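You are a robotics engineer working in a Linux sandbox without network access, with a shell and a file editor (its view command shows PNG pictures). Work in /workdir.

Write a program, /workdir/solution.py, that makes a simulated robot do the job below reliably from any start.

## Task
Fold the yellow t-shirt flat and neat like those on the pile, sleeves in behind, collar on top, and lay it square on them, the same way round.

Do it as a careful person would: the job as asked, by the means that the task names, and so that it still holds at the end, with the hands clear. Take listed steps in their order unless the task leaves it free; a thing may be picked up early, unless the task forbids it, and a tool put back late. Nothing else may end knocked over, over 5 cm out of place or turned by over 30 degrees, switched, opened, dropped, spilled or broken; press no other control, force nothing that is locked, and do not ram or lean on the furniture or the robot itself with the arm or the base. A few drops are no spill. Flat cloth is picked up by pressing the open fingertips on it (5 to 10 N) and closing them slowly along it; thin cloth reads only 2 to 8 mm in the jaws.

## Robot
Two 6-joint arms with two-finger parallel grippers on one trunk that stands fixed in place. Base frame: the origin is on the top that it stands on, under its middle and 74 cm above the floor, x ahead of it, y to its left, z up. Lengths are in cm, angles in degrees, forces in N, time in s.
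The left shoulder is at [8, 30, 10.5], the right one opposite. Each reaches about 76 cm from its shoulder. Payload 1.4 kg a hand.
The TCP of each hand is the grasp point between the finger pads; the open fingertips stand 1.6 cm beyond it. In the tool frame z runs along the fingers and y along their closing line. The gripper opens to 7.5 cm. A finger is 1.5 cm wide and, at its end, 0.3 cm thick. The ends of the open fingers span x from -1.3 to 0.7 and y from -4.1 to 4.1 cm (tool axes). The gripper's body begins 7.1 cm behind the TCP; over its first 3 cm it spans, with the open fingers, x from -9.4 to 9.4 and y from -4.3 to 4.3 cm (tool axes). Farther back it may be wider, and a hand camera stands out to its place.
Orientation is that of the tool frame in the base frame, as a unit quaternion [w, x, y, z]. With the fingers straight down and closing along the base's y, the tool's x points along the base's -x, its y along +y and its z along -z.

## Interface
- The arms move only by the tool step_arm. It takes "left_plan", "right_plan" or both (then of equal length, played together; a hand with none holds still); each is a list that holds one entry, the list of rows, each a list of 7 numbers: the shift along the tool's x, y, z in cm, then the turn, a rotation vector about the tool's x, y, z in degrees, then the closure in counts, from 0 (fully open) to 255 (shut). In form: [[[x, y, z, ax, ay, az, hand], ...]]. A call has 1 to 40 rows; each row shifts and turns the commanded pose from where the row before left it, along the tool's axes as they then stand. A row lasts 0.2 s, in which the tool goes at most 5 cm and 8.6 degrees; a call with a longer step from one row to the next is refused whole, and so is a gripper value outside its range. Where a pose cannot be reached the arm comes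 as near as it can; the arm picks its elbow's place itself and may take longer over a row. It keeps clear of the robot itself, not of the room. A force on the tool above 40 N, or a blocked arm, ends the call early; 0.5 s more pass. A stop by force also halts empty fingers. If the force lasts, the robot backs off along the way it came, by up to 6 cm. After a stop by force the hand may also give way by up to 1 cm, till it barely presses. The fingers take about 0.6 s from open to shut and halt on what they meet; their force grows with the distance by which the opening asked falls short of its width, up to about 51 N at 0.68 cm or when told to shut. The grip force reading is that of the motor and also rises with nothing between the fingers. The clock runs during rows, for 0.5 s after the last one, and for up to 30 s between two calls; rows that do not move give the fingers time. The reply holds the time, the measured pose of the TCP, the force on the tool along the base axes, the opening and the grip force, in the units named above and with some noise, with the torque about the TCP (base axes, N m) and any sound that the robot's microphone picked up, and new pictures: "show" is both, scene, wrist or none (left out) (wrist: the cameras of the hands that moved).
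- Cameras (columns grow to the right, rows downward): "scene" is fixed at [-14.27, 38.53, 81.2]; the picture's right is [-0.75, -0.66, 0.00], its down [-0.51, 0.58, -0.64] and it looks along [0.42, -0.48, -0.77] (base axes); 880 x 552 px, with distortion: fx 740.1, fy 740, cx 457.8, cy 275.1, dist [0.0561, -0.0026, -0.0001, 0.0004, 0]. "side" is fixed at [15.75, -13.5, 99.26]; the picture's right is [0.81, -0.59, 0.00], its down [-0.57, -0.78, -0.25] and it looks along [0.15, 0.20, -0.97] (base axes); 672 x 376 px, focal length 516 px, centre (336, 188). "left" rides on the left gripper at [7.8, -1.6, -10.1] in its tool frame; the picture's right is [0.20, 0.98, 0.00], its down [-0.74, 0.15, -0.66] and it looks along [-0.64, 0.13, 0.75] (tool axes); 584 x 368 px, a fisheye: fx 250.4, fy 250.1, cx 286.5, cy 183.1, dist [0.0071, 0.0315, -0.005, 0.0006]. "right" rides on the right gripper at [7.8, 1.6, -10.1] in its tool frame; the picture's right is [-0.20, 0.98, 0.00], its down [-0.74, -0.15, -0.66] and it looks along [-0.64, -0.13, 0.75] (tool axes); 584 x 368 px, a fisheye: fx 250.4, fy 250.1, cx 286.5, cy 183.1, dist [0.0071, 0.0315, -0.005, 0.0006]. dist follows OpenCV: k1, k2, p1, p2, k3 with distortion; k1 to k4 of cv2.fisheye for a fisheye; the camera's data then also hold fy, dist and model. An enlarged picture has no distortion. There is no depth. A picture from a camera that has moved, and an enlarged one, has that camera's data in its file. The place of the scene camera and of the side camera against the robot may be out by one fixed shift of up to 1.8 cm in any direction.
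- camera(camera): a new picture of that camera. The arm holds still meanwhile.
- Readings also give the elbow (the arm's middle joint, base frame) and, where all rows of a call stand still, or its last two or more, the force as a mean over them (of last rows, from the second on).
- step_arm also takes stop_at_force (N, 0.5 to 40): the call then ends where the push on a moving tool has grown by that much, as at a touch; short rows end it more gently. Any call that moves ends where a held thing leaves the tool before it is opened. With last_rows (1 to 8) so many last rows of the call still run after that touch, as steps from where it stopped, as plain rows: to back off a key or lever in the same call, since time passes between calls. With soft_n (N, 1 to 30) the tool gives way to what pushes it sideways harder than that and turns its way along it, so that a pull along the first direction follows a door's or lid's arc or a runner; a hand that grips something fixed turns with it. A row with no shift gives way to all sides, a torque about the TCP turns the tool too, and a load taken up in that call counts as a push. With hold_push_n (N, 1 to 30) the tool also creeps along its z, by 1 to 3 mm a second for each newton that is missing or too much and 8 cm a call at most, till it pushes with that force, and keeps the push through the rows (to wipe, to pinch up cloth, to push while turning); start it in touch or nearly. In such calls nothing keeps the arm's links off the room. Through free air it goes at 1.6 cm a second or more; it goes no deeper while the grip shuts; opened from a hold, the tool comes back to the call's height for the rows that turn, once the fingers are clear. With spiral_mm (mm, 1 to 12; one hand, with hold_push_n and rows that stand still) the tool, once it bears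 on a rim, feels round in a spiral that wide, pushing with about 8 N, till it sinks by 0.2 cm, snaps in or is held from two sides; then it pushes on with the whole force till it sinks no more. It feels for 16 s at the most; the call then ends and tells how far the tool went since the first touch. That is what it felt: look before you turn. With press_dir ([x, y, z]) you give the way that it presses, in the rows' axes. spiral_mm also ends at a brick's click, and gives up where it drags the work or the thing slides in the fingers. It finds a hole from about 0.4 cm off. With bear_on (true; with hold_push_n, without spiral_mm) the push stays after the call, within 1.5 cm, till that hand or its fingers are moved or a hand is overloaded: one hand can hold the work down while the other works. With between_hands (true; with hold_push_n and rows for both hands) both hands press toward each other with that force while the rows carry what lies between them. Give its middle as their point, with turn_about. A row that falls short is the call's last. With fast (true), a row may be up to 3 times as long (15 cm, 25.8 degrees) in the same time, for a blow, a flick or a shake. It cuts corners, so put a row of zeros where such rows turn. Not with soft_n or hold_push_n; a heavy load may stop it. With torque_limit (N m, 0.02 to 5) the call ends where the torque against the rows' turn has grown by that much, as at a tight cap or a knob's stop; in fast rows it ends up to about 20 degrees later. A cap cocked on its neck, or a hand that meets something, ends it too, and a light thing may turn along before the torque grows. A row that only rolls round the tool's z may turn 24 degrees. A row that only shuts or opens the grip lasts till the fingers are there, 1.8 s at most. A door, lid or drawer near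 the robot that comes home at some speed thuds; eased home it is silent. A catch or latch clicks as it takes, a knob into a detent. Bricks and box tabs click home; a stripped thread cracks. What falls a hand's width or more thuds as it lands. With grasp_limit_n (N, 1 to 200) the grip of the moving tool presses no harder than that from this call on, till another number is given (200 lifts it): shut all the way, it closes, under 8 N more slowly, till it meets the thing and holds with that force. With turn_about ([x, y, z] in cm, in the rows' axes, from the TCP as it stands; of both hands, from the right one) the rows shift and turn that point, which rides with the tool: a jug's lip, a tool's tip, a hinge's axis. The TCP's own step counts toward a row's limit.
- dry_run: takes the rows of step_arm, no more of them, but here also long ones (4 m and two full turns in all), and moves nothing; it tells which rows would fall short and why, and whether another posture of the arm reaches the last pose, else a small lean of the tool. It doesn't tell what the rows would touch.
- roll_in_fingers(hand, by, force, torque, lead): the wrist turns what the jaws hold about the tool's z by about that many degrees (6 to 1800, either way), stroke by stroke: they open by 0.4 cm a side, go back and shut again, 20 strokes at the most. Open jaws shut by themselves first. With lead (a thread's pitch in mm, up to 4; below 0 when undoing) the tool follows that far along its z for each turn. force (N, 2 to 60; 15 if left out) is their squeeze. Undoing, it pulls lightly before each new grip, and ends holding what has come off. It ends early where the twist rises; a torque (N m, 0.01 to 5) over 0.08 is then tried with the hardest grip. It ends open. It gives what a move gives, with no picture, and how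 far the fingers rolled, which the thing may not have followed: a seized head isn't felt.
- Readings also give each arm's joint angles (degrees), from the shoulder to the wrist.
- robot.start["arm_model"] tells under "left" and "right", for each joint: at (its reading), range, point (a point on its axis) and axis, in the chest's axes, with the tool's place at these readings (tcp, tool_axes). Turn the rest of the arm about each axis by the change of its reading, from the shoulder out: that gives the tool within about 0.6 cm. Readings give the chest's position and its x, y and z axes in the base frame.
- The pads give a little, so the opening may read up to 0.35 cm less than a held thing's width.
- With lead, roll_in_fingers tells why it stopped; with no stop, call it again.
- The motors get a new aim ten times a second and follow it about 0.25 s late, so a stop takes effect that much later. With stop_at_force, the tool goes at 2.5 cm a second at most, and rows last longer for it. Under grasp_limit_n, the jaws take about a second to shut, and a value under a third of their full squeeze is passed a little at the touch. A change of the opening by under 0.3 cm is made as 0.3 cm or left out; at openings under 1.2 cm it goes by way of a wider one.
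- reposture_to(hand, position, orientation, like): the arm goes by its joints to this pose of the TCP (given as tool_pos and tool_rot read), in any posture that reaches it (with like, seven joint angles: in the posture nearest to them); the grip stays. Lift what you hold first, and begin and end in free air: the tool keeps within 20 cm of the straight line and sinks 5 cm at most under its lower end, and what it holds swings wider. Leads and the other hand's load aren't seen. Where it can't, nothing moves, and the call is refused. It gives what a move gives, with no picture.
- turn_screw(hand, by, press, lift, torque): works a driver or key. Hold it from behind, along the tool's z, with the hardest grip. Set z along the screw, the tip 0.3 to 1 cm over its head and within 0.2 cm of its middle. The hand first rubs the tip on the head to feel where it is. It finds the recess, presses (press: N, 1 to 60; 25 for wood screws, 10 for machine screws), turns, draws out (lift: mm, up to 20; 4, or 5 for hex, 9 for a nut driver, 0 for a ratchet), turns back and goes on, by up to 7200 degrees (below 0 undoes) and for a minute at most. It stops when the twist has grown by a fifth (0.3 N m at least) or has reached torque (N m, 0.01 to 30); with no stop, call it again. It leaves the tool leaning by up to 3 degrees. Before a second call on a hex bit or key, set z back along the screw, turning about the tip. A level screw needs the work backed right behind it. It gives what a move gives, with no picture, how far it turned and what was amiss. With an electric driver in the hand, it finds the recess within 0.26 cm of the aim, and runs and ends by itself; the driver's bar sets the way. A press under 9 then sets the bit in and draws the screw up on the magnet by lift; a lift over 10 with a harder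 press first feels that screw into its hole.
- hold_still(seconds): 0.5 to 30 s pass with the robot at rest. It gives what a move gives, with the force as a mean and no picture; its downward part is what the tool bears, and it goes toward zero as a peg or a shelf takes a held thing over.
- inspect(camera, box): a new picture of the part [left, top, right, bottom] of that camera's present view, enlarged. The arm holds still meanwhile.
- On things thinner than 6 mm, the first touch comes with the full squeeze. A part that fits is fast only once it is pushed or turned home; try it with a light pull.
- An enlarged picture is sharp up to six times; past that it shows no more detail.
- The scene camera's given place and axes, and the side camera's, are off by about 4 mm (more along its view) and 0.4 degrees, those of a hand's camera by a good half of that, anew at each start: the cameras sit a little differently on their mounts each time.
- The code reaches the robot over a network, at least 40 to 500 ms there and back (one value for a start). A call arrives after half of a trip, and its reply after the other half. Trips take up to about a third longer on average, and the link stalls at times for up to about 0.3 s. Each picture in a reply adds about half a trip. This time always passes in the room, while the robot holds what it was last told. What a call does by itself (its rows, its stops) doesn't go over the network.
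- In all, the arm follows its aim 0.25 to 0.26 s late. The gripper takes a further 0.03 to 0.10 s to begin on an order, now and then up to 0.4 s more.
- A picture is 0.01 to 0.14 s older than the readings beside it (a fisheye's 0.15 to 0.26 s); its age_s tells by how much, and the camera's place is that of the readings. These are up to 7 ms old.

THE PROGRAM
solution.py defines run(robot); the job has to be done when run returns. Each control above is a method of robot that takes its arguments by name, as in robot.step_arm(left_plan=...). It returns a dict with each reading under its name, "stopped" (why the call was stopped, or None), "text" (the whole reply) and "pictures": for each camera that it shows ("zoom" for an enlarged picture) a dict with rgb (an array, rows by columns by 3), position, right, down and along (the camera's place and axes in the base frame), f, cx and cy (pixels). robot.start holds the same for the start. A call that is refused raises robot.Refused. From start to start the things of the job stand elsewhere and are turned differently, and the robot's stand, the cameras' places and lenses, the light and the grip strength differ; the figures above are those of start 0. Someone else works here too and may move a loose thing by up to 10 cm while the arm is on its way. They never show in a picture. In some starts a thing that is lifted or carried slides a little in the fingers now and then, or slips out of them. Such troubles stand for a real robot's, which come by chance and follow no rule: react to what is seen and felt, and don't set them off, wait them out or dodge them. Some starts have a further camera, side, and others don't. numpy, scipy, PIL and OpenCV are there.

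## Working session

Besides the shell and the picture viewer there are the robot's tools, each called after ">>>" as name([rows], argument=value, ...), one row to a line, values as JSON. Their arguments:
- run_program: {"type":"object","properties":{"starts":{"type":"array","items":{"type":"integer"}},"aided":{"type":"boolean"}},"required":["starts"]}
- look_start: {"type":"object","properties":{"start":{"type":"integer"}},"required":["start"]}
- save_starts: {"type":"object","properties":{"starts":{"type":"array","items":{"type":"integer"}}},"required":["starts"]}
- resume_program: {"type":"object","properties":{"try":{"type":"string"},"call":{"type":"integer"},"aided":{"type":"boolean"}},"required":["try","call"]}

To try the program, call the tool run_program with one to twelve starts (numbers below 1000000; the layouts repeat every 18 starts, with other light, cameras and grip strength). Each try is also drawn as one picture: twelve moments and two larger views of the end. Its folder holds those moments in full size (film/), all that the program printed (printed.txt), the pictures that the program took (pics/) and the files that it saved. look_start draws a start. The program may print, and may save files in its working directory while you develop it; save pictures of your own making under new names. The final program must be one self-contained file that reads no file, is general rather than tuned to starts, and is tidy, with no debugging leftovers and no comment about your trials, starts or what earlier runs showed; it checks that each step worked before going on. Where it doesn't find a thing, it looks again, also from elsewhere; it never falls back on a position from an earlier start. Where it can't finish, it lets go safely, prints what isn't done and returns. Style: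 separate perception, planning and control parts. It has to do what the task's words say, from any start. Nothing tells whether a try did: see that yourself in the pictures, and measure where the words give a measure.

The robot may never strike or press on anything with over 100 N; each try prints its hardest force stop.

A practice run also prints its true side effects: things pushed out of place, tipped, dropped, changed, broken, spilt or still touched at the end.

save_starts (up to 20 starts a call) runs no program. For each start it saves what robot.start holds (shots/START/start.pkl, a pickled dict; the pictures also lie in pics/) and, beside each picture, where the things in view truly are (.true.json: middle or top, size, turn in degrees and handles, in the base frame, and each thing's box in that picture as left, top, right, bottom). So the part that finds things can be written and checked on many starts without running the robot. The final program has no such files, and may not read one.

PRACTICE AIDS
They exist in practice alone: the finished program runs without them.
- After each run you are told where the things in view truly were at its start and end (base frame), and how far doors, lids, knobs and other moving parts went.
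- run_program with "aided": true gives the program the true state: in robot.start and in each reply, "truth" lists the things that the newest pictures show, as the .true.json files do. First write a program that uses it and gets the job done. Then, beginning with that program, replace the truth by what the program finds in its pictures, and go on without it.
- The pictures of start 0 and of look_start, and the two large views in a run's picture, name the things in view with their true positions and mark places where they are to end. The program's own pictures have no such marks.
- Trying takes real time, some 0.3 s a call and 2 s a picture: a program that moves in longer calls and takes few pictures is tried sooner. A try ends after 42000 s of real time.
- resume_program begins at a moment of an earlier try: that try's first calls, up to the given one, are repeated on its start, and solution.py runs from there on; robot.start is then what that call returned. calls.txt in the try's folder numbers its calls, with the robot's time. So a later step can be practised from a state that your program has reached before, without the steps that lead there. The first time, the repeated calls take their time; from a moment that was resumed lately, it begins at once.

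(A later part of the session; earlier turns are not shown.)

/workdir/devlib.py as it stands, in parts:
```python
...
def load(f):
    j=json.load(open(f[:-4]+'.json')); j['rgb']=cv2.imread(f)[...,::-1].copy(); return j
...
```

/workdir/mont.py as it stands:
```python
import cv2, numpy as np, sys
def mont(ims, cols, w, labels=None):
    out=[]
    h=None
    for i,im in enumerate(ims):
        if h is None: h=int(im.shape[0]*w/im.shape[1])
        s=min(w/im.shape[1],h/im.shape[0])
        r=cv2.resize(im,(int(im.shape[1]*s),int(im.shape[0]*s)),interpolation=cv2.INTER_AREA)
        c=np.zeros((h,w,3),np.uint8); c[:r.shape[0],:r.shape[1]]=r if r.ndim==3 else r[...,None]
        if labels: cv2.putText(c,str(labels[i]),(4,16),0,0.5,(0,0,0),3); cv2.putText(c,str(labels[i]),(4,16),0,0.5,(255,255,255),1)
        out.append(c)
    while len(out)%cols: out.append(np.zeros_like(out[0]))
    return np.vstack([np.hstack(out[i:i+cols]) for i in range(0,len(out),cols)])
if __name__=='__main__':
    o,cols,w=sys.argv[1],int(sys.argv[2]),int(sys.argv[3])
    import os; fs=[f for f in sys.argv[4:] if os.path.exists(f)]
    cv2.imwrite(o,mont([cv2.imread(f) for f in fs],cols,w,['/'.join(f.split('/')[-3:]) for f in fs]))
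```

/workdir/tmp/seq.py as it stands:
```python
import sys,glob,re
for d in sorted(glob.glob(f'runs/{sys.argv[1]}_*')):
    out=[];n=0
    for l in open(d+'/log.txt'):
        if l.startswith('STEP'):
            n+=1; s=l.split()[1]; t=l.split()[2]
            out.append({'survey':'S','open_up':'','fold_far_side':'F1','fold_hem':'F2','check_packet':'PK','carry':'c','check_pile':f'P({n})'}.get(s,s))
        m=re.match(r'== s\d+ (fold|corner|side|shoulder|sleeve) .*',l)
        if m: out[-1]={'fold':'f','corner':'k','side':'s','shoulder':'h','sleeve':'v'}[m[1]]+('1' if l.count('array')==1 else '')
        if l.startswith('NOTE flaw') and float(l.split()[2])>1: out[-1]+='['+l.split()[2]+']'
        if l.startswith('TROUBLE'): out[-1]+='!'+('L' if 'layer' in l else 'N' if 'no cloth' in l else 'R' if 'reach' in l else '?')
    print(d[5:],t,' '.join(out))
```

```bash
cd /workdir && sed -n 286,440p src/b_percept.py; cat fake.py
```

```text
@dataclass
class Slab(Frame):
    """A folded shirt as a rectangle, with what spoils that shape."""
    length: float = FOLDED_LENGTH
    width: float = FOLDED_WIDTH
    taper: float = 0.0
    skew: float = 0.0
    overhang: float = 0.0
    fill: float = 1.0
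    collar: float = 0.0

    def middle(self):
        return self.place([self.length / 2, 0])

    def moved(self, middle, angle):
        return replace(self, origin=middle - self.length / 2 * heading(angle), angle=angle)

    def rim(self):
        """The points of the folded pattern, scaled to its size."""
        return FOLDED.points * [self.length / FOLDED_LENGTH, self.width / FOLDED_WIDTH]

    def distance(self, other):
        """About how far the corners of another slab lie from where they would if it lay square on this one."""
        return length(other.middle() - self.middle()) + 0.2 * abs(wrapped(other.angle - self.angle))

    def edge_errors(self, rim):
        """How far a rim's least and greatest x and y, in this slab's frame, lie from its own edges."""
        local = self.local(rim)
        return np.r_[local.min(0), local.max(0)] - [0, -self.width / 2, self.length, self.width / 2]

    def flaw(self, wanted_length, fold_shift):
        """Its worst fault, as a multiple of what is allowed."""
        faults = [self.length - wanted_length, self.width - FOLDED_WIDTH, self.taper, self.skew, self.overhang, 1 - self.fill,
                  self.collar + fold_shift]
        return (np.abs(faults) / [1.8, 2.0, 2.8, 2.8, 1.5, 0.11, 2.2]).max()

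    def outside(self, points):
        """How far points lie outside the rectangle; negative inside it."""
        size = np.array([self.length, self.width])
        return (abs(self.local(points) - [self.length / 2, 0]) - size / 2).max(-1)


def median_line(x, y):
    """Slope and offset of a line through points, unmoved by a few strays."""
    i, j = np.nonzero(x[:, None] - x > 3)
    slope = np.median((y[i] - y[j]) / (x[i] - x[j])) if len(i) else 0.0
    return slope, np.median(y - slope * x)


def folded_edge(outline, frame, side):
    """How far a shirt's folded side lies from its middle line at the collar and at the hem, and by how much it bulges."""
    (x, y), facing = (frame.local(outline.rim) * [1, side]).T, side * turned(outline.normals, -frame.angle)[:, 1]
    slope, offset = median_line(x[facing > 0.8], y[facing > 0.8])
    return offset + slope * np.array([0, SHIRT_LENGTH]), (y - slope * x - offset).max()


def fit_slab(outline, angle):
    """The rectangle of a folded shirt whose length runs from the collar roughly in this direction."""
    frame = Frame(GRID[outline.mask].mean(0), angle)
    for _ in range(3):
        (x, y), facing = frame.local(outline.rim).T, turned(outline.normals, -frame.angle)
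        sides = [(side * facing[:, 1] > 0.8) & (side * y > 0) for side in (1, -1)]
        (left_slope, left), (right_slope, right) = (median_line(x[side], y[side]) for side in sides)
        frame = Frame(frame.place([0, (left + right) / 2]), frame.angle + np.degrees((left_slope + right_slope) / 2))
    end = (facing[:, 0] > 0.8) & (x > 0)
    skew, far = median_line(y[end], x[end])
    near = np.sort(x)[2]
    slab = Slab(frame.place([near, 0]), frame.angle, far - near, left - right)
    slab.taper, slab.skew = (left_slope - right_slope) * slab.length, skew * slab.width
    slab.overhang = slab.outside(outline.rim).max()
    slab.fill = outline.mask[slab.outside(GRID) < 0].mean()
    slab.collar = local_shift(outline, slab, length(OPEN.points) < 7.5, 4.6)[1]
    return slab


def find_creases(plan, outline, slab):
    """Mask of the narrow shadows that ridges cast on the plain cloth of a folded shirt, away from its collar and its edges."""
    colours = Colours(plan.rgb)
    plain = grown(outline.mask & colours.yellow & plan.seen, -0.75) & (length((slab.local(GRID) - [0.5, slab.collar]) * [1, 1.1]) > 8.0)

    def brightness(reach):
        total, weight = (cv2.GaussianBlur(np.float32(layer), (0, 0), reach / CELL) for layer in (plain * np.log(colours.value), plain))
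        return total / (weight + 1e-6)

    return plain & (slab.outside(GRID) < -2.25) & (brightness(1.5) - brightness(0.45) > 0.06)


def uncovered(plan, outline):
    """How far the top of the pile shows beyond the shirt that lies on it."""
    beyond = depth_of(~outline.mask)
    return beyond[grown(Colours(plan.rgb).teal & plan.seen & (beyond < 6), -0.5)].max(initial=0.0)


def relocate(slab, outline):
    """The slab, moved onto an outline that shows part of it; None if there is no such outline near it."""
    if outline is None or outline.sure.sum() < 20:
        return None
    tries = grid_of(*2 * [np.arange(-6, 7, 3)], np.arange(-20, 21, 10))
    middles, angles, fit = settle(slab.rim() - [slab.length / 2, 0], FOLDED.normals, outline,
                                  slab.middle() + tries[:, :2], slab.angle + tries[:, 2], 1.5)
    best = np.argmax(fit.sum(1))
    log("NOTE relocate", fit[best].mean().round(2), (fit[best].sum() / outline.sure.sum() / RIM_STEP).round(2))  # dev
    return slab.moved(middles[best], angles[best]) if fit[best].sum() > max(22, 0.55 * outline.sure.sum() * RIM_STEP) else None


def pile_outline(plan):
    """The outline of the teal shirt on top of the pile, or None."""
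    colours = Colours(plan.rgb)
    teal = grown(grown(colours.teal & plan.seen, -0.25), 0.25)
    teal &= largest_patch(grown(grown(teal, -0.5), 3))
    if area_of(teal) < 40:
        return None
    ink = colours.pale & (colours.value > 1.1 * np.median(colours.value[teal])) | colours.orange
    outline = outline_of(hull_of(teal), plan.seen & ~colours.yellow & grown(teal, 3), ink, plan.z)
    return outline if outline.sure.sum() > 20 else None


def find_pile(plan, angle=None):
    """The match of the folded pattern that agrees best with the pile's rim and print, and roughly with this angle; or None."""
    outline = pile_outline(plan)
    matches = match_pattern(FOLDED, outline, 12.0) if outline else []
    return next((match for match in matches if angle is None or abs(wrapped(match.angle - angle)) < 40), None)


def camera_error(view, pile):
    """The correction of a hand camera's pose with which the pile appears in its true shape and at its known place."""
    outline = pile_outline(PlanView([view], [], PILE_RIM_HEIGHT))
    pixels = view.project(at_height(outline.rim[outline.sure], outline.z))

    def misfit(change):
        return np.r_[FOLDED.outside(pile.local(view.corrected(change).on_plane(pixels, outline.z))), 0.08 * change]

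    def slopes(change):
        return np.array([misfit(change + step) - misfit(change - step) for step in np.eye(6) / 4]).T * 2

    return optimize.least_squares(misfit, np.zeros(6), slopes, loss="soft_l1", f_scale=0.5, max_nfev=20).x


def pile_slide(plan, pile, side):
    """How far the top of the pile has slid toward this side, judged by as much of that edge as shows."""
    x, y = np.moveaxis(pile.local(GRID) * [1, side] - [pile.length / 2, pile.width / 2], -1, 0)
    teal = grown(grown(Colours(plan.rgb).teal & plan.seen, -0.25), 0.25) & (abs(x) < 7.5) & (abs(y) < 5)
    return np.clip(np.sort(y[teal])[-20] + 0.9, 0, 3) if area_of(teal) > 4 else 0.0


def moved_pile(plan, pile):
    """Where the pile now stands if it shows well outside its known place; else None."""
    beside = pile.outside(GRID)
    stray = grown(Colours(plan.rgb).teal & plan.seen & (beside > 1.5) & (beside < 14), -0.5)
    return find_pile(plan, pile.angle) if area_of(stray) > 12 else None
"""Kinematic stand-in: fake.py START scenario,scenario,...  (one scenario per release)"""
import pickle,sys,os,numpy as np, importlib.util, cv2
from scipy.spatial.transform import Rotation as Rot
import glob,json
def truth(i):
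    T=[json.load(open(f)) for f in glob.glob(f'/workdir/shots/{i}/pics/*.true.json')]
    return [t for j in T for t in (j if isinstance(j,list) else j.get('things',j))]
class Done(BaseException): pass
class Fake:
    class Refused(Exception): pass
    def __init__(s,i,m,scen):
        s.start=pickle.load(open(f'/workdir/shots/{i}/start.pkl','rb')); s.s=dict(s.start); s.start['truth']=truth(i); s.m=m; s.scen=scen; s.k=0; s.shut=False; s.i=i
        s.ch={h:m.Chain(h,s.start['arm_model'][h],np.array(s.start['chest position'])) for h in m.HANDS}
    def low(s,h,P,rows):
        s.held=getattr(s,'held',{})
        for p,r in zip(P,rows):
            if r[6]==255 and p[2]<4: s.held[h]=True
            elif r[6]<200 and s.held.get(h): s.held[h]=False; s.rel=True
        if P[:,2].max()<1 and all(r[6]==0 for r in rows) and len(rows)>2:
            turn=-sum(r[5] for r in rows); print('shove',h,s.p0.round(),P[-1].round(),round(turn))
            if hasattr(s,'pose') and (h=='left' or not s.both): c,a=s.pose; s.pose=P[-1,:2]+s.m.turned(c-s.p0[:2],turn/1.08),a+turn/1.08
        return bool(s.held.get(h))
    def step_arm(s,**k):
        m=s.m; B={}; s.both='left_plan' in k and 'right_plan' in k
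        n=max(len(k[h+'_plan'][0]) for h in m.HANDS if h+'_plan' in k)
        for h in m.HANDS:
            rows=k[h+'_plan'][0] if h+'_plan' in k else [[0]*7]*n; assert len(rows)==n<=40
            q=s.s[h+'_tool_rot'];R=Rot.from_quat(list(q[1:])+[q[0]]);p=np.array(s.s[h+'_tool_pos']); P=[];Rs=[]
            f=3 if k.get('fast') else 1; s.p0=p+R.apply(m.TIP_IN_TOOL)
            for r in rows:
                assert np.linalg.norm(r[:3])<=5*f and np.linalg.norm(r[3:6])<=8.6*f,r
                p=p+R.apply(r[:3]);R=R*Rot.from_rotvec(r[3:6],degrees=True); P.append(p+R.apply(m.TIP_IN_TOOL)); Rs.append(R.as_matrix())
            P,Rs=np.array(P),np.array(Rs); c=s.ch[h]; B[h]=c.balls(P,Rs); sl=c.slack(P,Rs); cl=c.clearance(B[h])
            if sl.min()<0: print('t',s.s['time'],h,'REACH',P[sl.argmin()].round(),sl.min().round())
            if np.nanmin(cl)<1: print('t',s.s['time'],h,'STAND',P[np.nanargmin(cl)].round(),np.nanmin(cl).round(1))
            if np.nanmax(B[h][...,0]+c.radii)>56: print('t',s.s['time'],h,'WALL',np.nanmax(B[h][...,0]+c.radii).round(1))
            if h+'_plan' in k:
                q=R.as_quat(); s.s[h+'_tool_rot']=[q[3],*q[:3]]; s.s[h+'_tool_pos']=list(p); s.s[h+'_width']=max(.4*s.low(h,P,rows),7.5*(1-r[6]/255))
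        d=(np.linalg.norm(B['left'][:,:,None]-B['right'][:,None],axis=-1)-c.radii-c.radii[:,None]).min((1,2))
        if np.nanmin(d)<1: print('t',s.s['time'],'ARMS row',np.nanargmin(d),np.nanmin(d).round(1))
        if getattr(s,'rel',0): s.k+=1; s.rel=False
        s.s['time']=round(s.s['time']+.2*n+.6,1)
        return dict(s.s)
    def hold_still(s,seconds): return dict(s.s)
    def camera(s,camera):
        m=s.m
        if s.k>=len(s.scen): raise Done
        sc=s.scen[s.k]; pic=dict(s.s['pictures'][camera])
        if camera in m.HANDS:
            g=m.SIDE[camera]; R=m.matrix_of(s.s[camera+'_tool_rot']); A=np.array([[.2*g,.98,0],[-.74,.15*g,-.66],[-.64,.13*g,.75]])@R.T
            pic.update(position=s.s[camera+'_tool_pos']+R@[7.8,-1.6*g,-10.1],right=A[0],down=A[1],along=A[2]); v=m.View(pic)
            px=np.moveaxis(np.indices(pic['rgb'].shape[:2])[::-1],0,-1).astype(float)
            side=s.camera('side')['pictures']['side']; im=m.sampled(side['rgb'],m.View(side).project(m.at_height(v.on_plane(px,0),0))); im[im.max(-1)==0]=(80,120,170)
            t=[t for t in s.start['truth'] if 'teal' in t['name']][0]; a=t['yaw']-90; pile=m.Slab(np.array(t['centre'][:2])-11.45*m.heading(a),a)
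            P=pile.local(v.on_plane(px,2.5)); o=m.FOLDED.outside(P); im[o<6]=(80,120,170); im[o<0]=(40,130,125); im[m.length(P-m.PRINT)<3.5]=(220,220,220)
            if sc=='pack':
                c,a=s.pose; Q=m.turned(v.on_plane(px,1.6)-c,-a)+m.OPEN.middle; y=m.Colours(im).warm; im[y]=(80,120,170); im[(m.FOLDED.outside(Q)<0)&(Q[...,0]<22.3)]=(210,170,40)
            if sc=='piled': P=pile.local(v.on_plane(px,5.5)); im[m.FOLDED.outside(P)<0]=(210,170,40); im[m.length(P-m.PRINT)<3.5]=(220,220,220)
            pic['rgb']=im
        elif sc!='heap':
            im=pic['rgb'].copy(); v=m.View(pic); rng=np.random.default_rng(s.i*100+s.k)
            poly=lambda P,c: cv2.fillPoly(im,[np.rint(v.project(m.at_height(P,0))*16).astype(np.int32)],c,shift=4)
            poly([[10,-33],[44,-33],[44,30],[10,30],[10,19],[6.5,19],[6.5,-19],[10,-19]],(80,120,170))
            if sc.endswith('.npz'):
                z=np.load(sc); H,W=im.shape[:2]; P=v.on_plane(np.moveaxis(np.indices((H,W))[::-1],0,-1).astype(float),0.4); im=m.on_grid(z['rgb'],P)
            else:
                if sc in('up','down'): a=(90 if s.i%2 else -90)+rng.uniform(-25,25); c=np.array([28,-3])+rng.uniform(-2,2,2)
                else:
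                    if not hasattr(s,'pose'): s.pose=np.array([24,-2.])+rng.uniform(-1,1,2),(90 if s.i%2 else -90)+rng.uniform(-3,3)
                    c,a=s.pose
                T=lambda P: c+m.turned(np.array(P)-m.OPEN.middle,a); P=m.OPEN.points.copy()
                if sc=='first': g=np.sign(a); P[:,1]=g*np.minimum(g*P[:,1],9.5)
                if sc in('strip','pack'): P[:,1]=np.clip(P[:,1],-9.5,9.5)
                if sc=='pack': P[:,0]=np.minimum(P[:,0],22)
                if sc!='piled': poly(T(P),(210,170,40))
                if sc=='up': poly(T([[12,0],[20,4],[20,-4]]),(220,220,220))
            pic['rgb']=im
        return dict(pictures={camera:pic},text='',stopped=None,truth=s.start['truth'])
    def inspect(s,camera,box): return dict(s.s,pictures={'zoom':s.camera(camera)['pictures'][camera]})
if __name__=='__main__':
    sp=importlib.util.spec_from_file_location('solution','/workdir/solution.py'); m=importlib.util.module_from_spec(sp); sys.modules['solution']=m; sp.loader.exec_module(m)
    d=f'/workdir/tmp/fake_start{sys.argv[1]}'; os.makedirs(d,exist_ok=True); os.chdir(d)
    try: m.run(Fake(int(sys.argv[1]),m,sys.argv[2].split(',')))
    except Done: print('scenarios used up')
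```

```bash
cd /workdir && for d in runs/05[37]_*; do awk -v d=$d '/slab.* strip /{for(i=1;i<=NF;i++) if($i ~ /x/) s=$i" "$(i+1)} /slab.* packet /{for(i=1;i<=NF;i++) if($i ~ /x/) p=$i" "$(i+1)" "$NF} /slab.* laid /{for(i=1;i<=NF;i++) if($i ~ /x/) l=$i" "$(i+1)" "$(i+2)" "$(i+3)" "$NF; have=1} /^STEP open_up/&&have{print d,"strip",s,"| packet",p,"| laid",l; have=0} END{if(have) print d,"strip",s,"| packet",p,"| laid",l}' $d/log.txt; done; grep "ON PILE" runs/057_start400/log.txt | tail -1;  grep "ON PILE" runs/057_start411/log.txt | tail -1; python - <<'E'
import json,glob
for f in glob.glob('/workdir/shots/4/pics/*side.true.json'):
    for t in (lambda j: j if isinstance(j,list) else j.get('things',j))(json.load(open(f))): print(t)
E
```

```text
runs/053_start342 strip 42.6x18.1 tp-0.3 | packet 21.0x18.5 tp-1.0 c-1.0 | laid 22.6x19.3 tp0.9 sk0.5 ov0.3 c1.8
runs/053_start343 strip 44.0x19.7 tp-1.3 | packet 20.8x20.0 tp0.1 c-1.0 | laid 22.5x21.0 tp0.3 sk0.4 ov0.2 c1.8
runs/053_start344 strip 43.0x18.4 tp0.8 | packet 21.5x19.1 tp-0.6 c-1.4 | laid 22.9x19.7 tp-0.6 sk1.5 ov0.6 c0.6
runs/053_start345 strip 42.7x18.5 tp0.4 | packet 21.9x19.0 tp-0.4 c-0.8 | laid 23.5x19.6 tp0.4 sk0.1 ov0.3 c0.2
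runs/053_start346 strip 43.1x18.0 tp0.5 | packet 22.3x18.4 tp0.1 c-1.4 | laid 23.4x19.8 tp1.0 sk1.4 ov0.6 c0.8
runs/053_start347 strip 42.6x18.4 tp-0.1 | packet 22.1x18.5 tp-0.3 c-0.2 | laid 24.2x20.5 tp-2.9 sk-0.3 ov0.6 c-1.0
runs/053_start353 strip 43.0x19.0 tp-1.5 | packet 21.1x19.1 tp-1.4 c-0.2 | laid 22.5x20.3 tp-0.4 sk1.7 ov0.7 c0.6
runs/053_start353 strip 42.4x18.2 tp1.8 | packet 22.7x18.6 tp0.2 c-0.2 | laid 24.1x19.4 tp-0.9 sk1.7 ov0.7 c-1.0
runs/053_start355 strip 43.2x17.5 tp1.7 | packet 23.0x18.2 tp1.3 c-0.4 | laid 24.1x18.6 tp-0.4 sk-0.8 ov0.5 c-1.4
runs/057_start400 strip 42.9x18.9 tp-1.1 | packet 21.2x19.6 tp1.0 c-0.4 | laid 22.5x20.4 tp-0.0 sk0.5 ov0.2 c-0.4
runs/057_start401 strip 42.1x18.1 tp0.6 | packet 21.5x19.1 tp0.0 c-0.4 | laid 23.1x19.4 tp-0.1 sk1.1 ov0.4 c-0.2
runs/057_start402 strip 43.1x18.7 tp0.1 | packet 21.0x18.8 tp-0.2 c-1.0 | laid 22.1x20.1 tp-0.1 sk-0.3 ov0.3 c0.2
runs/057_start402 strip 42.2x18.3 tp1.4 | packet 22.7x18.9 tp1.0 c-1.0 | laid 24.5x19.9 tp-1.0 sk0.7 ov0.3 c-1.0
runs/057_start403 strip 43.3x18.2 tp0.1 | packet 21.6x18.4 tp-1.0 c0.8 | laid 23.0x20.2 tp-2.8 sk1.1 ov0.9 c-1.2
runs/057_start404 strip 41.9x18.3 tp-2.6 | packet 20.9x19.0 tp-1.8 c-0.8 | laid 22.5x20.7 tp-2.3 sk0.4 ov0.4 c0.2
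runs/057_start406 strip 42.9x17.9 tp-0.6 | packet 22.0x18.4 tp-1.0 c-0.8 | laid 23.8x19.3 tp0.0 sk1.8 ov0.7 c0.0
runs/057_start407 strip 42.2x18.4 tp1.3 | packet 22.7x19.2 tp2.1 c0.2 | laid 24.1x19.0 tp2.3 sk0.4 ov0.7 c-0.2
runs/057_start407 strip 42.4x17.9 tp-1.8 | packet 20.4x18.5 tp-1.6 c0.2 | laid 23.2x20.2 tp-1.6 sk0.4 ov0.3 c-0.6
runs/057_start408 strip 42.8x17.6 tp1.1 | packet 22.8x18.1 tp0.2 c-0.6 | laid 24.6x19.9 tp-2.0 sk-0.9 ov0.7 c-2.0
runs/057_start409 strip 43.1x18.6 tp-1.0 | packet 21.0x18.9 tp-1.3 c-0.2 | laid 22.8x19.6 tp0.0 sk0.7 ov0.5 c0.0
runs/057_start410 strip 42.9x17.6 tp0.2 | packet 21.3x17.6 tp-0.3 c-0.2 | laid 23.2x19.3 tp-1.3 sk0.6 ov0.3 c-0.8
runs/057_start411 strip 43.3x18.2 tp-0.3 | packet 21.2x18.8 tp1.3 c-0.8 | laid 22.8x19.8 tp0.4 sk1.3 ov0.5 c0.2
   ON PILE [[2.9, -4.4], [2.3, 3.7], [9.7, -5.0], [11.2, 3.8], [1.8, -0.4]] {'centre': [31.1, 41.6, 5.4], 'corners': [[18.2, 39.0, 6.6], [35.7, 29.4, 5.4], [43.6, 46.4, 6.3], [26.1, 55.1, 4.9]], 'top_z': 8.2, 'lies_open': 0.28}
   ON PILE [[2.5, -1.7], [5.4, 3.4], [9.8, -5.2], [12.1, 3.5], [2.3, 1.0]] {'centre': [25.9, 48.5, 5.4], 'corners': [[14.6, 55.9, 6.7], [16.7, 38.3, 4.9], [35.6, 39.7, 5.1], [34.7, 57.8, 5.9]], 'top_z': 8.2, 'lies_open': 0.28}
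{'name': 'yellow t-shirt', 'centre': [22.9, 13.6, 3.6], 'corners': [[13.9, 6.9, 0.2], [32.8, 6.4, 0.2], [28.1, 20.3, 1.1], [17.3, 22.1, 0.3]], 'top_z': 10.9, 'own_corners': [[23.3, 14.5, 2.4], [22.6, 15.0, 0.1], [22.1, 8.8, 0.1], [18.4, 22.8, 0.1]], 'lies_open': 0.18, 'neck': [15.8, 13.2, 0.5], 'box': [244, 228, 352, 339]}
{'name': 'folded teal t-shirt', 'centre': [29.6, 41.6, 3.1], 'size': [18.9, 22.9, 2.1], 'yaw': 61.0, 'tilt': 0, 'foot_top_z': [2.1, 4.2], 'box': [149, 338, 225, 376]}
{'name': 'folded red t-shirt', 'centre': [30.3, 41.8, 1.0], 'size': [18.9, 22.9, 2.1], 'yaw': 59.0, 'tilt': 0, 'foot_top_z': [-0.2, 2.2], 'box': [147, 336, 225, 375]}
```

```bash
cd /workdir && grep -B14 -A8 "NOTE z0" runs/057_start408/log.txt | cut -c1-170;  grep -B8 -A4 "NOTE z0" runs/047_start120/log.txt | head -13| cut -c1-170; python mont.py tmp/a.jpg 4 490 runs/057_start408/h0[1235].jpg runs/046_start225/h0[1235].jpg runs/057_start410/h0[1235].jpg runs/057_start407/h0[1235].jpg
```

```text
      picture 67 left t=None
== h 1 before tip [23.3 29.8  6.3] 7.5
t=472.3 rows 4 sim 2.4 real 22 
    left aim [23.2 29.8  4.1 11.4 -8.9 44.1  7.5] err [ 0.4 -0.1  0.7] w 7.5 F [-0.1, -1.0, 1.0]
t=473.6 rows 2 sim 1.3 real 18 
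    left aim [23.2 29.8  3.5 11.4 -8.9 44.1  7.5] err [ 0.4 -0.1  0.7] w 7.5 F [-0.5, -1.1, 0.8]
t=474.9 rows 2 sim 1.3 real 19 
    left aim [23.2 29.8  2.9 11.4 -8.9 44.1  7.5] err [ 0.4 -0.1  0.8] w 7.5 F [-0.5, -0.2, 1.1]
t=476.3 rows 2 sim 1.4 real 19 
    left aim [23.2 29.8  2.3 11.4 -8.9 44.1  7.5] err [ 0.5 -0.2  0.8] w 7.5 F [0.2, 0.4, 1.2]
t=477.7 rows 2 sim 1.4 real 17 
    left aim [23.2 29.8  1.7 11.4 -8.9 44.1  7.5] err [ 0.5 -0.1  1.1] w 7.47 F [0.4, -1.3, 5.1]
t=479.0 rows 2 sim 1.3 real 18 
    left aim [23.2 29.8  1.1 11.4 -8.9 44.1  7.5] err [ 0.5 -0.1  1.7] w 7.47 F [1.2, -4.3, 9.9]
NOTE z0 0.3017514706934031
t=483.2 rows 16 sim 4.2 real 74 
    left aim [22.2 35.1  2.  11.4 -8.9 44.1  0. ] err [0.1 0.2 0.3] w 0.46 F [-2.5, 1.7, -0.5]
      truth [[14.3, 42.5, 1.2], [14.4, 36.8, 1.1], [18.8, 46.9, 1.5], [20.2, 37.1, 1.1]] neck [10.4, 37.7, 0.2] open 0.27 top 4.6
      picture 68 left t=None
== h 2 shut tip [22.3 35.3  2.3] 0.46
t=488.2 rows 16 sim 5.0 real 89 
    left aim [17.2 54.7 10.4 12.7  2.2 -9.8  0. ] err [ 0.  -0.2  0.1] w 0.46 F [-1.3, -2.8, -2.6]
      truth [[13.7, 45.5, 4.2], [11.4, 50.7, 6.5], [18.8, 46.8, 1.3], [16.7, 50.6, 7.3]] neck [9.2, 46.8, 2.9] open 0.16 top 15.4
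t=206.1 rows 2 sim 1.0 real 12 
    left aim [ 23.   29.2   2.9  17.1 -20.8  40.9   7.5] err [0.1 0.2 0.5] w 7.49 F [-1.1, -0.6, 0.0]
t=207.2 rows 2 sim 1.1 real 12 
    left aim [ 23.   29.2   2.3  17.1 -20.8  40.9   7.5] err [0.3 0.1 0.6] w 7.49 F [1.2, -0.5, 2.5]
t=208.2 rows 2 sim 1.0 real 12 
    left aim [ 23.   29.2   1.7  17.1 -20.8  40.9   7.5] err [0.3 0.1 1.1] w 7.49 F [2.4, -2.2, 6.8]
t=209.3 rows 2 sim 1.1 real 13 
    left aim [ 23.   29.2   1.1  17.1 -20.8  40.9   7.5] err [0.3 0.1 1.7] w 7.46 F [2.8, -2.7, 11.5]
NOTE z0 0.315850232808723
t=213.7 rows 16 sim 4.4 real 67 
    left aim [ 21.4  34.4   2.   17.1 -20.8  40.9   0. ] err [-0.1  0.5  0.1] w 0.83 F [-2.5, 2.1, -0.3]
      truth [[13.6, 41.7, 1.8], [14.8, 34.2, 2.3], [18.6, 45.2, 1.2], [20.0, 35.8, 0.8]] neck [11.1, 36.3, 0.2] open 0.27 top 6.1
      picture 42 left t=None
```

View /workdir/tmp/a.jpg

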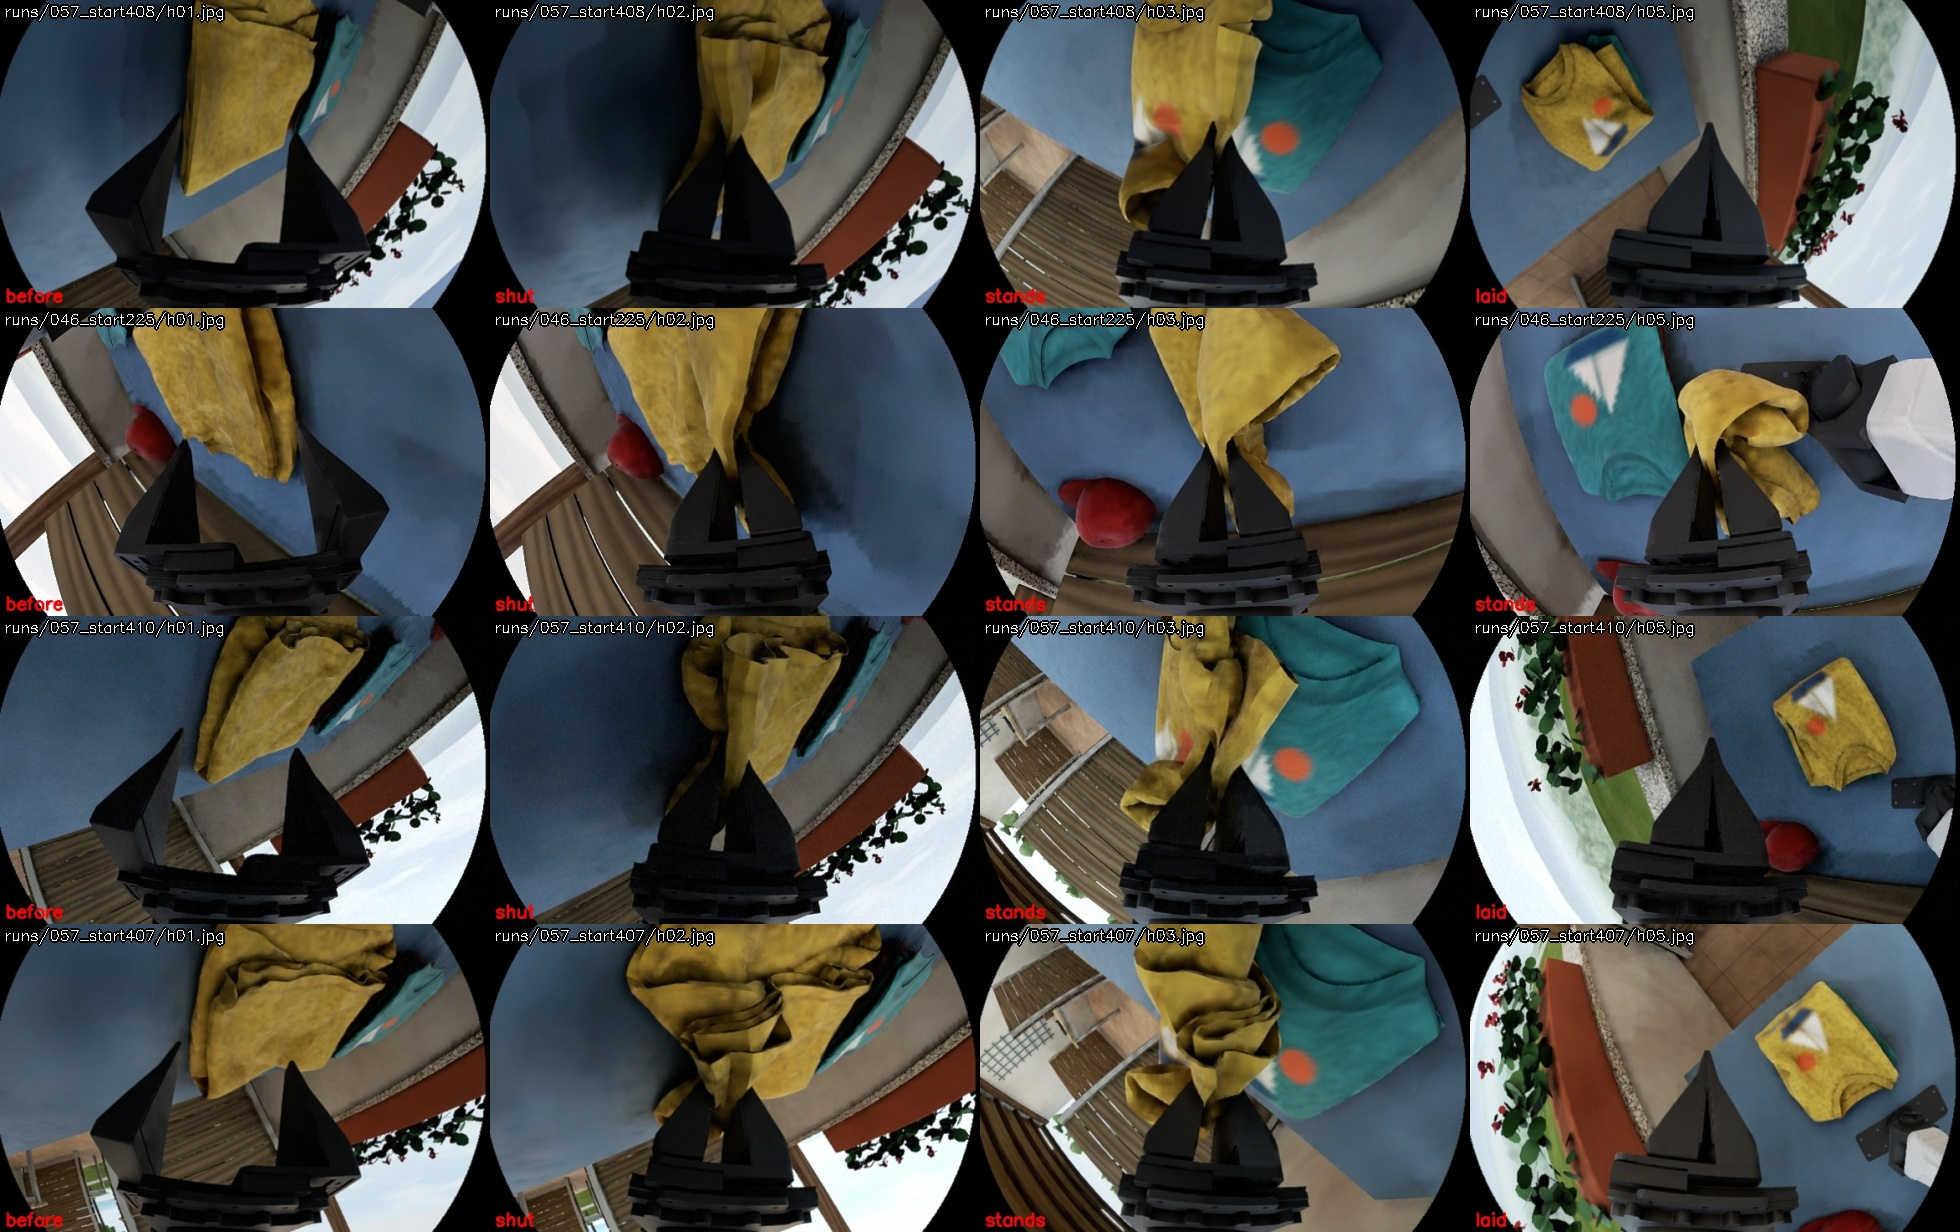

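```bash
cd /workdir && for b in 040 041 043 046 047 053 057; do python tmp/seq.py $b 2>/dev/null; done > tmp/seqs.txt; python - <<'E'
import re,collections
H=collections.Counter();N=collections.Counter()
for l in open('/workdir/tmp/seqs.txt'):
    t=[x for x in l.split()[2:] if '!' not in x]; n=0
    for a,b in zip(t,t[1:]):
        if a=='k':
            n+=1; N[n]+=1; H[n]+= b[0] in 'sfhv'
        elif a!='k1': n=0
print([(n,H[n],N[n]) for n in sorted(N)])
E
grep -E "k (k\S* ){4}" tmp/seqs.txt | cut -c1-200
```

```text
[(1, 87, 151), (2, 41, 61), (3, 8, 20), (4, 8, 12), (5, 3, 4), (6, 0, 1), (7, 0, 1), (8, 0, 1), (9, 0, 1), (10, 0, 1), (11, 0, 1), (12, 0, 1), (13, 0, 1), (14, 1, 1)]
040_start99 450.8 S k1 k k k!R k!R k k s k k h s f F1 F1 F2 F2 F2 F2 F2!N F2 PK c c c P(27)
041_start95 301.1 S k1 k1 k1 k1 k k k k1 k k s f f f F1[1.15] f f F1 F1[1.37] 
043_start130 316.5 S k1 k1 k1 k1 k k!R k!R k k s f F1 F2 F2 PK c c c P(20) P(21)
043_start151 484.4 S k1 k1 k s s f F1 F1 F2 F2 PK[1.13] k1 k1 k k k k k1 k s f f!L f F1 F1 F2 F2 PK c c c P(33) P(34)
053_start344 405.0 S k1 k1 k s k k k k k s f f F1 F1 F2 F2 PK c c c P(22) P(23) P(24)
053_start347 370.2 S k1 k1 k s k k k k!R k s s f F1 F1 F2 F2 PK c c c P(22) P(23)
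053_start353 710.2 S k1 k1 k s s f F1 F1 F2 F2 PK c c c P(16) P(17) P(18) k1 k k k k1 k s s h f F1 F1 F2 F2 F2 PK c c c P(38) P(39) P(40)
057_start404 905.1 S k1 k1!N k1!N k1 k1 k1 k s s h s k k k1 k k k!N k k k k!N k!R k k!N k k1 k k k k k!N k s s f F1 F2 F2 PK c c c c P(45) P(46) k1 k1 
057_start405 907.8 S k1 k1 k!N k k1 k k k1 k s s h f F1 F1[1.46] s!N s k1 k!R s k h!R k s k s v1 k k s k k k!N k k s f f F1 F1[1.54] f v1 k!N k!N k1 k!N k k!N k!N 
057_start408 904.4 S k1 k1 k k f f F1[1.4] f f F1[1.91] f f F1[2.68] f v1 k k s f F1 F1 F2 F2 PK c c c P(29) P(30) P(31) P(32) P(33) P(34) k1 k1 k k k k1 k s s f s f s f v1 
```

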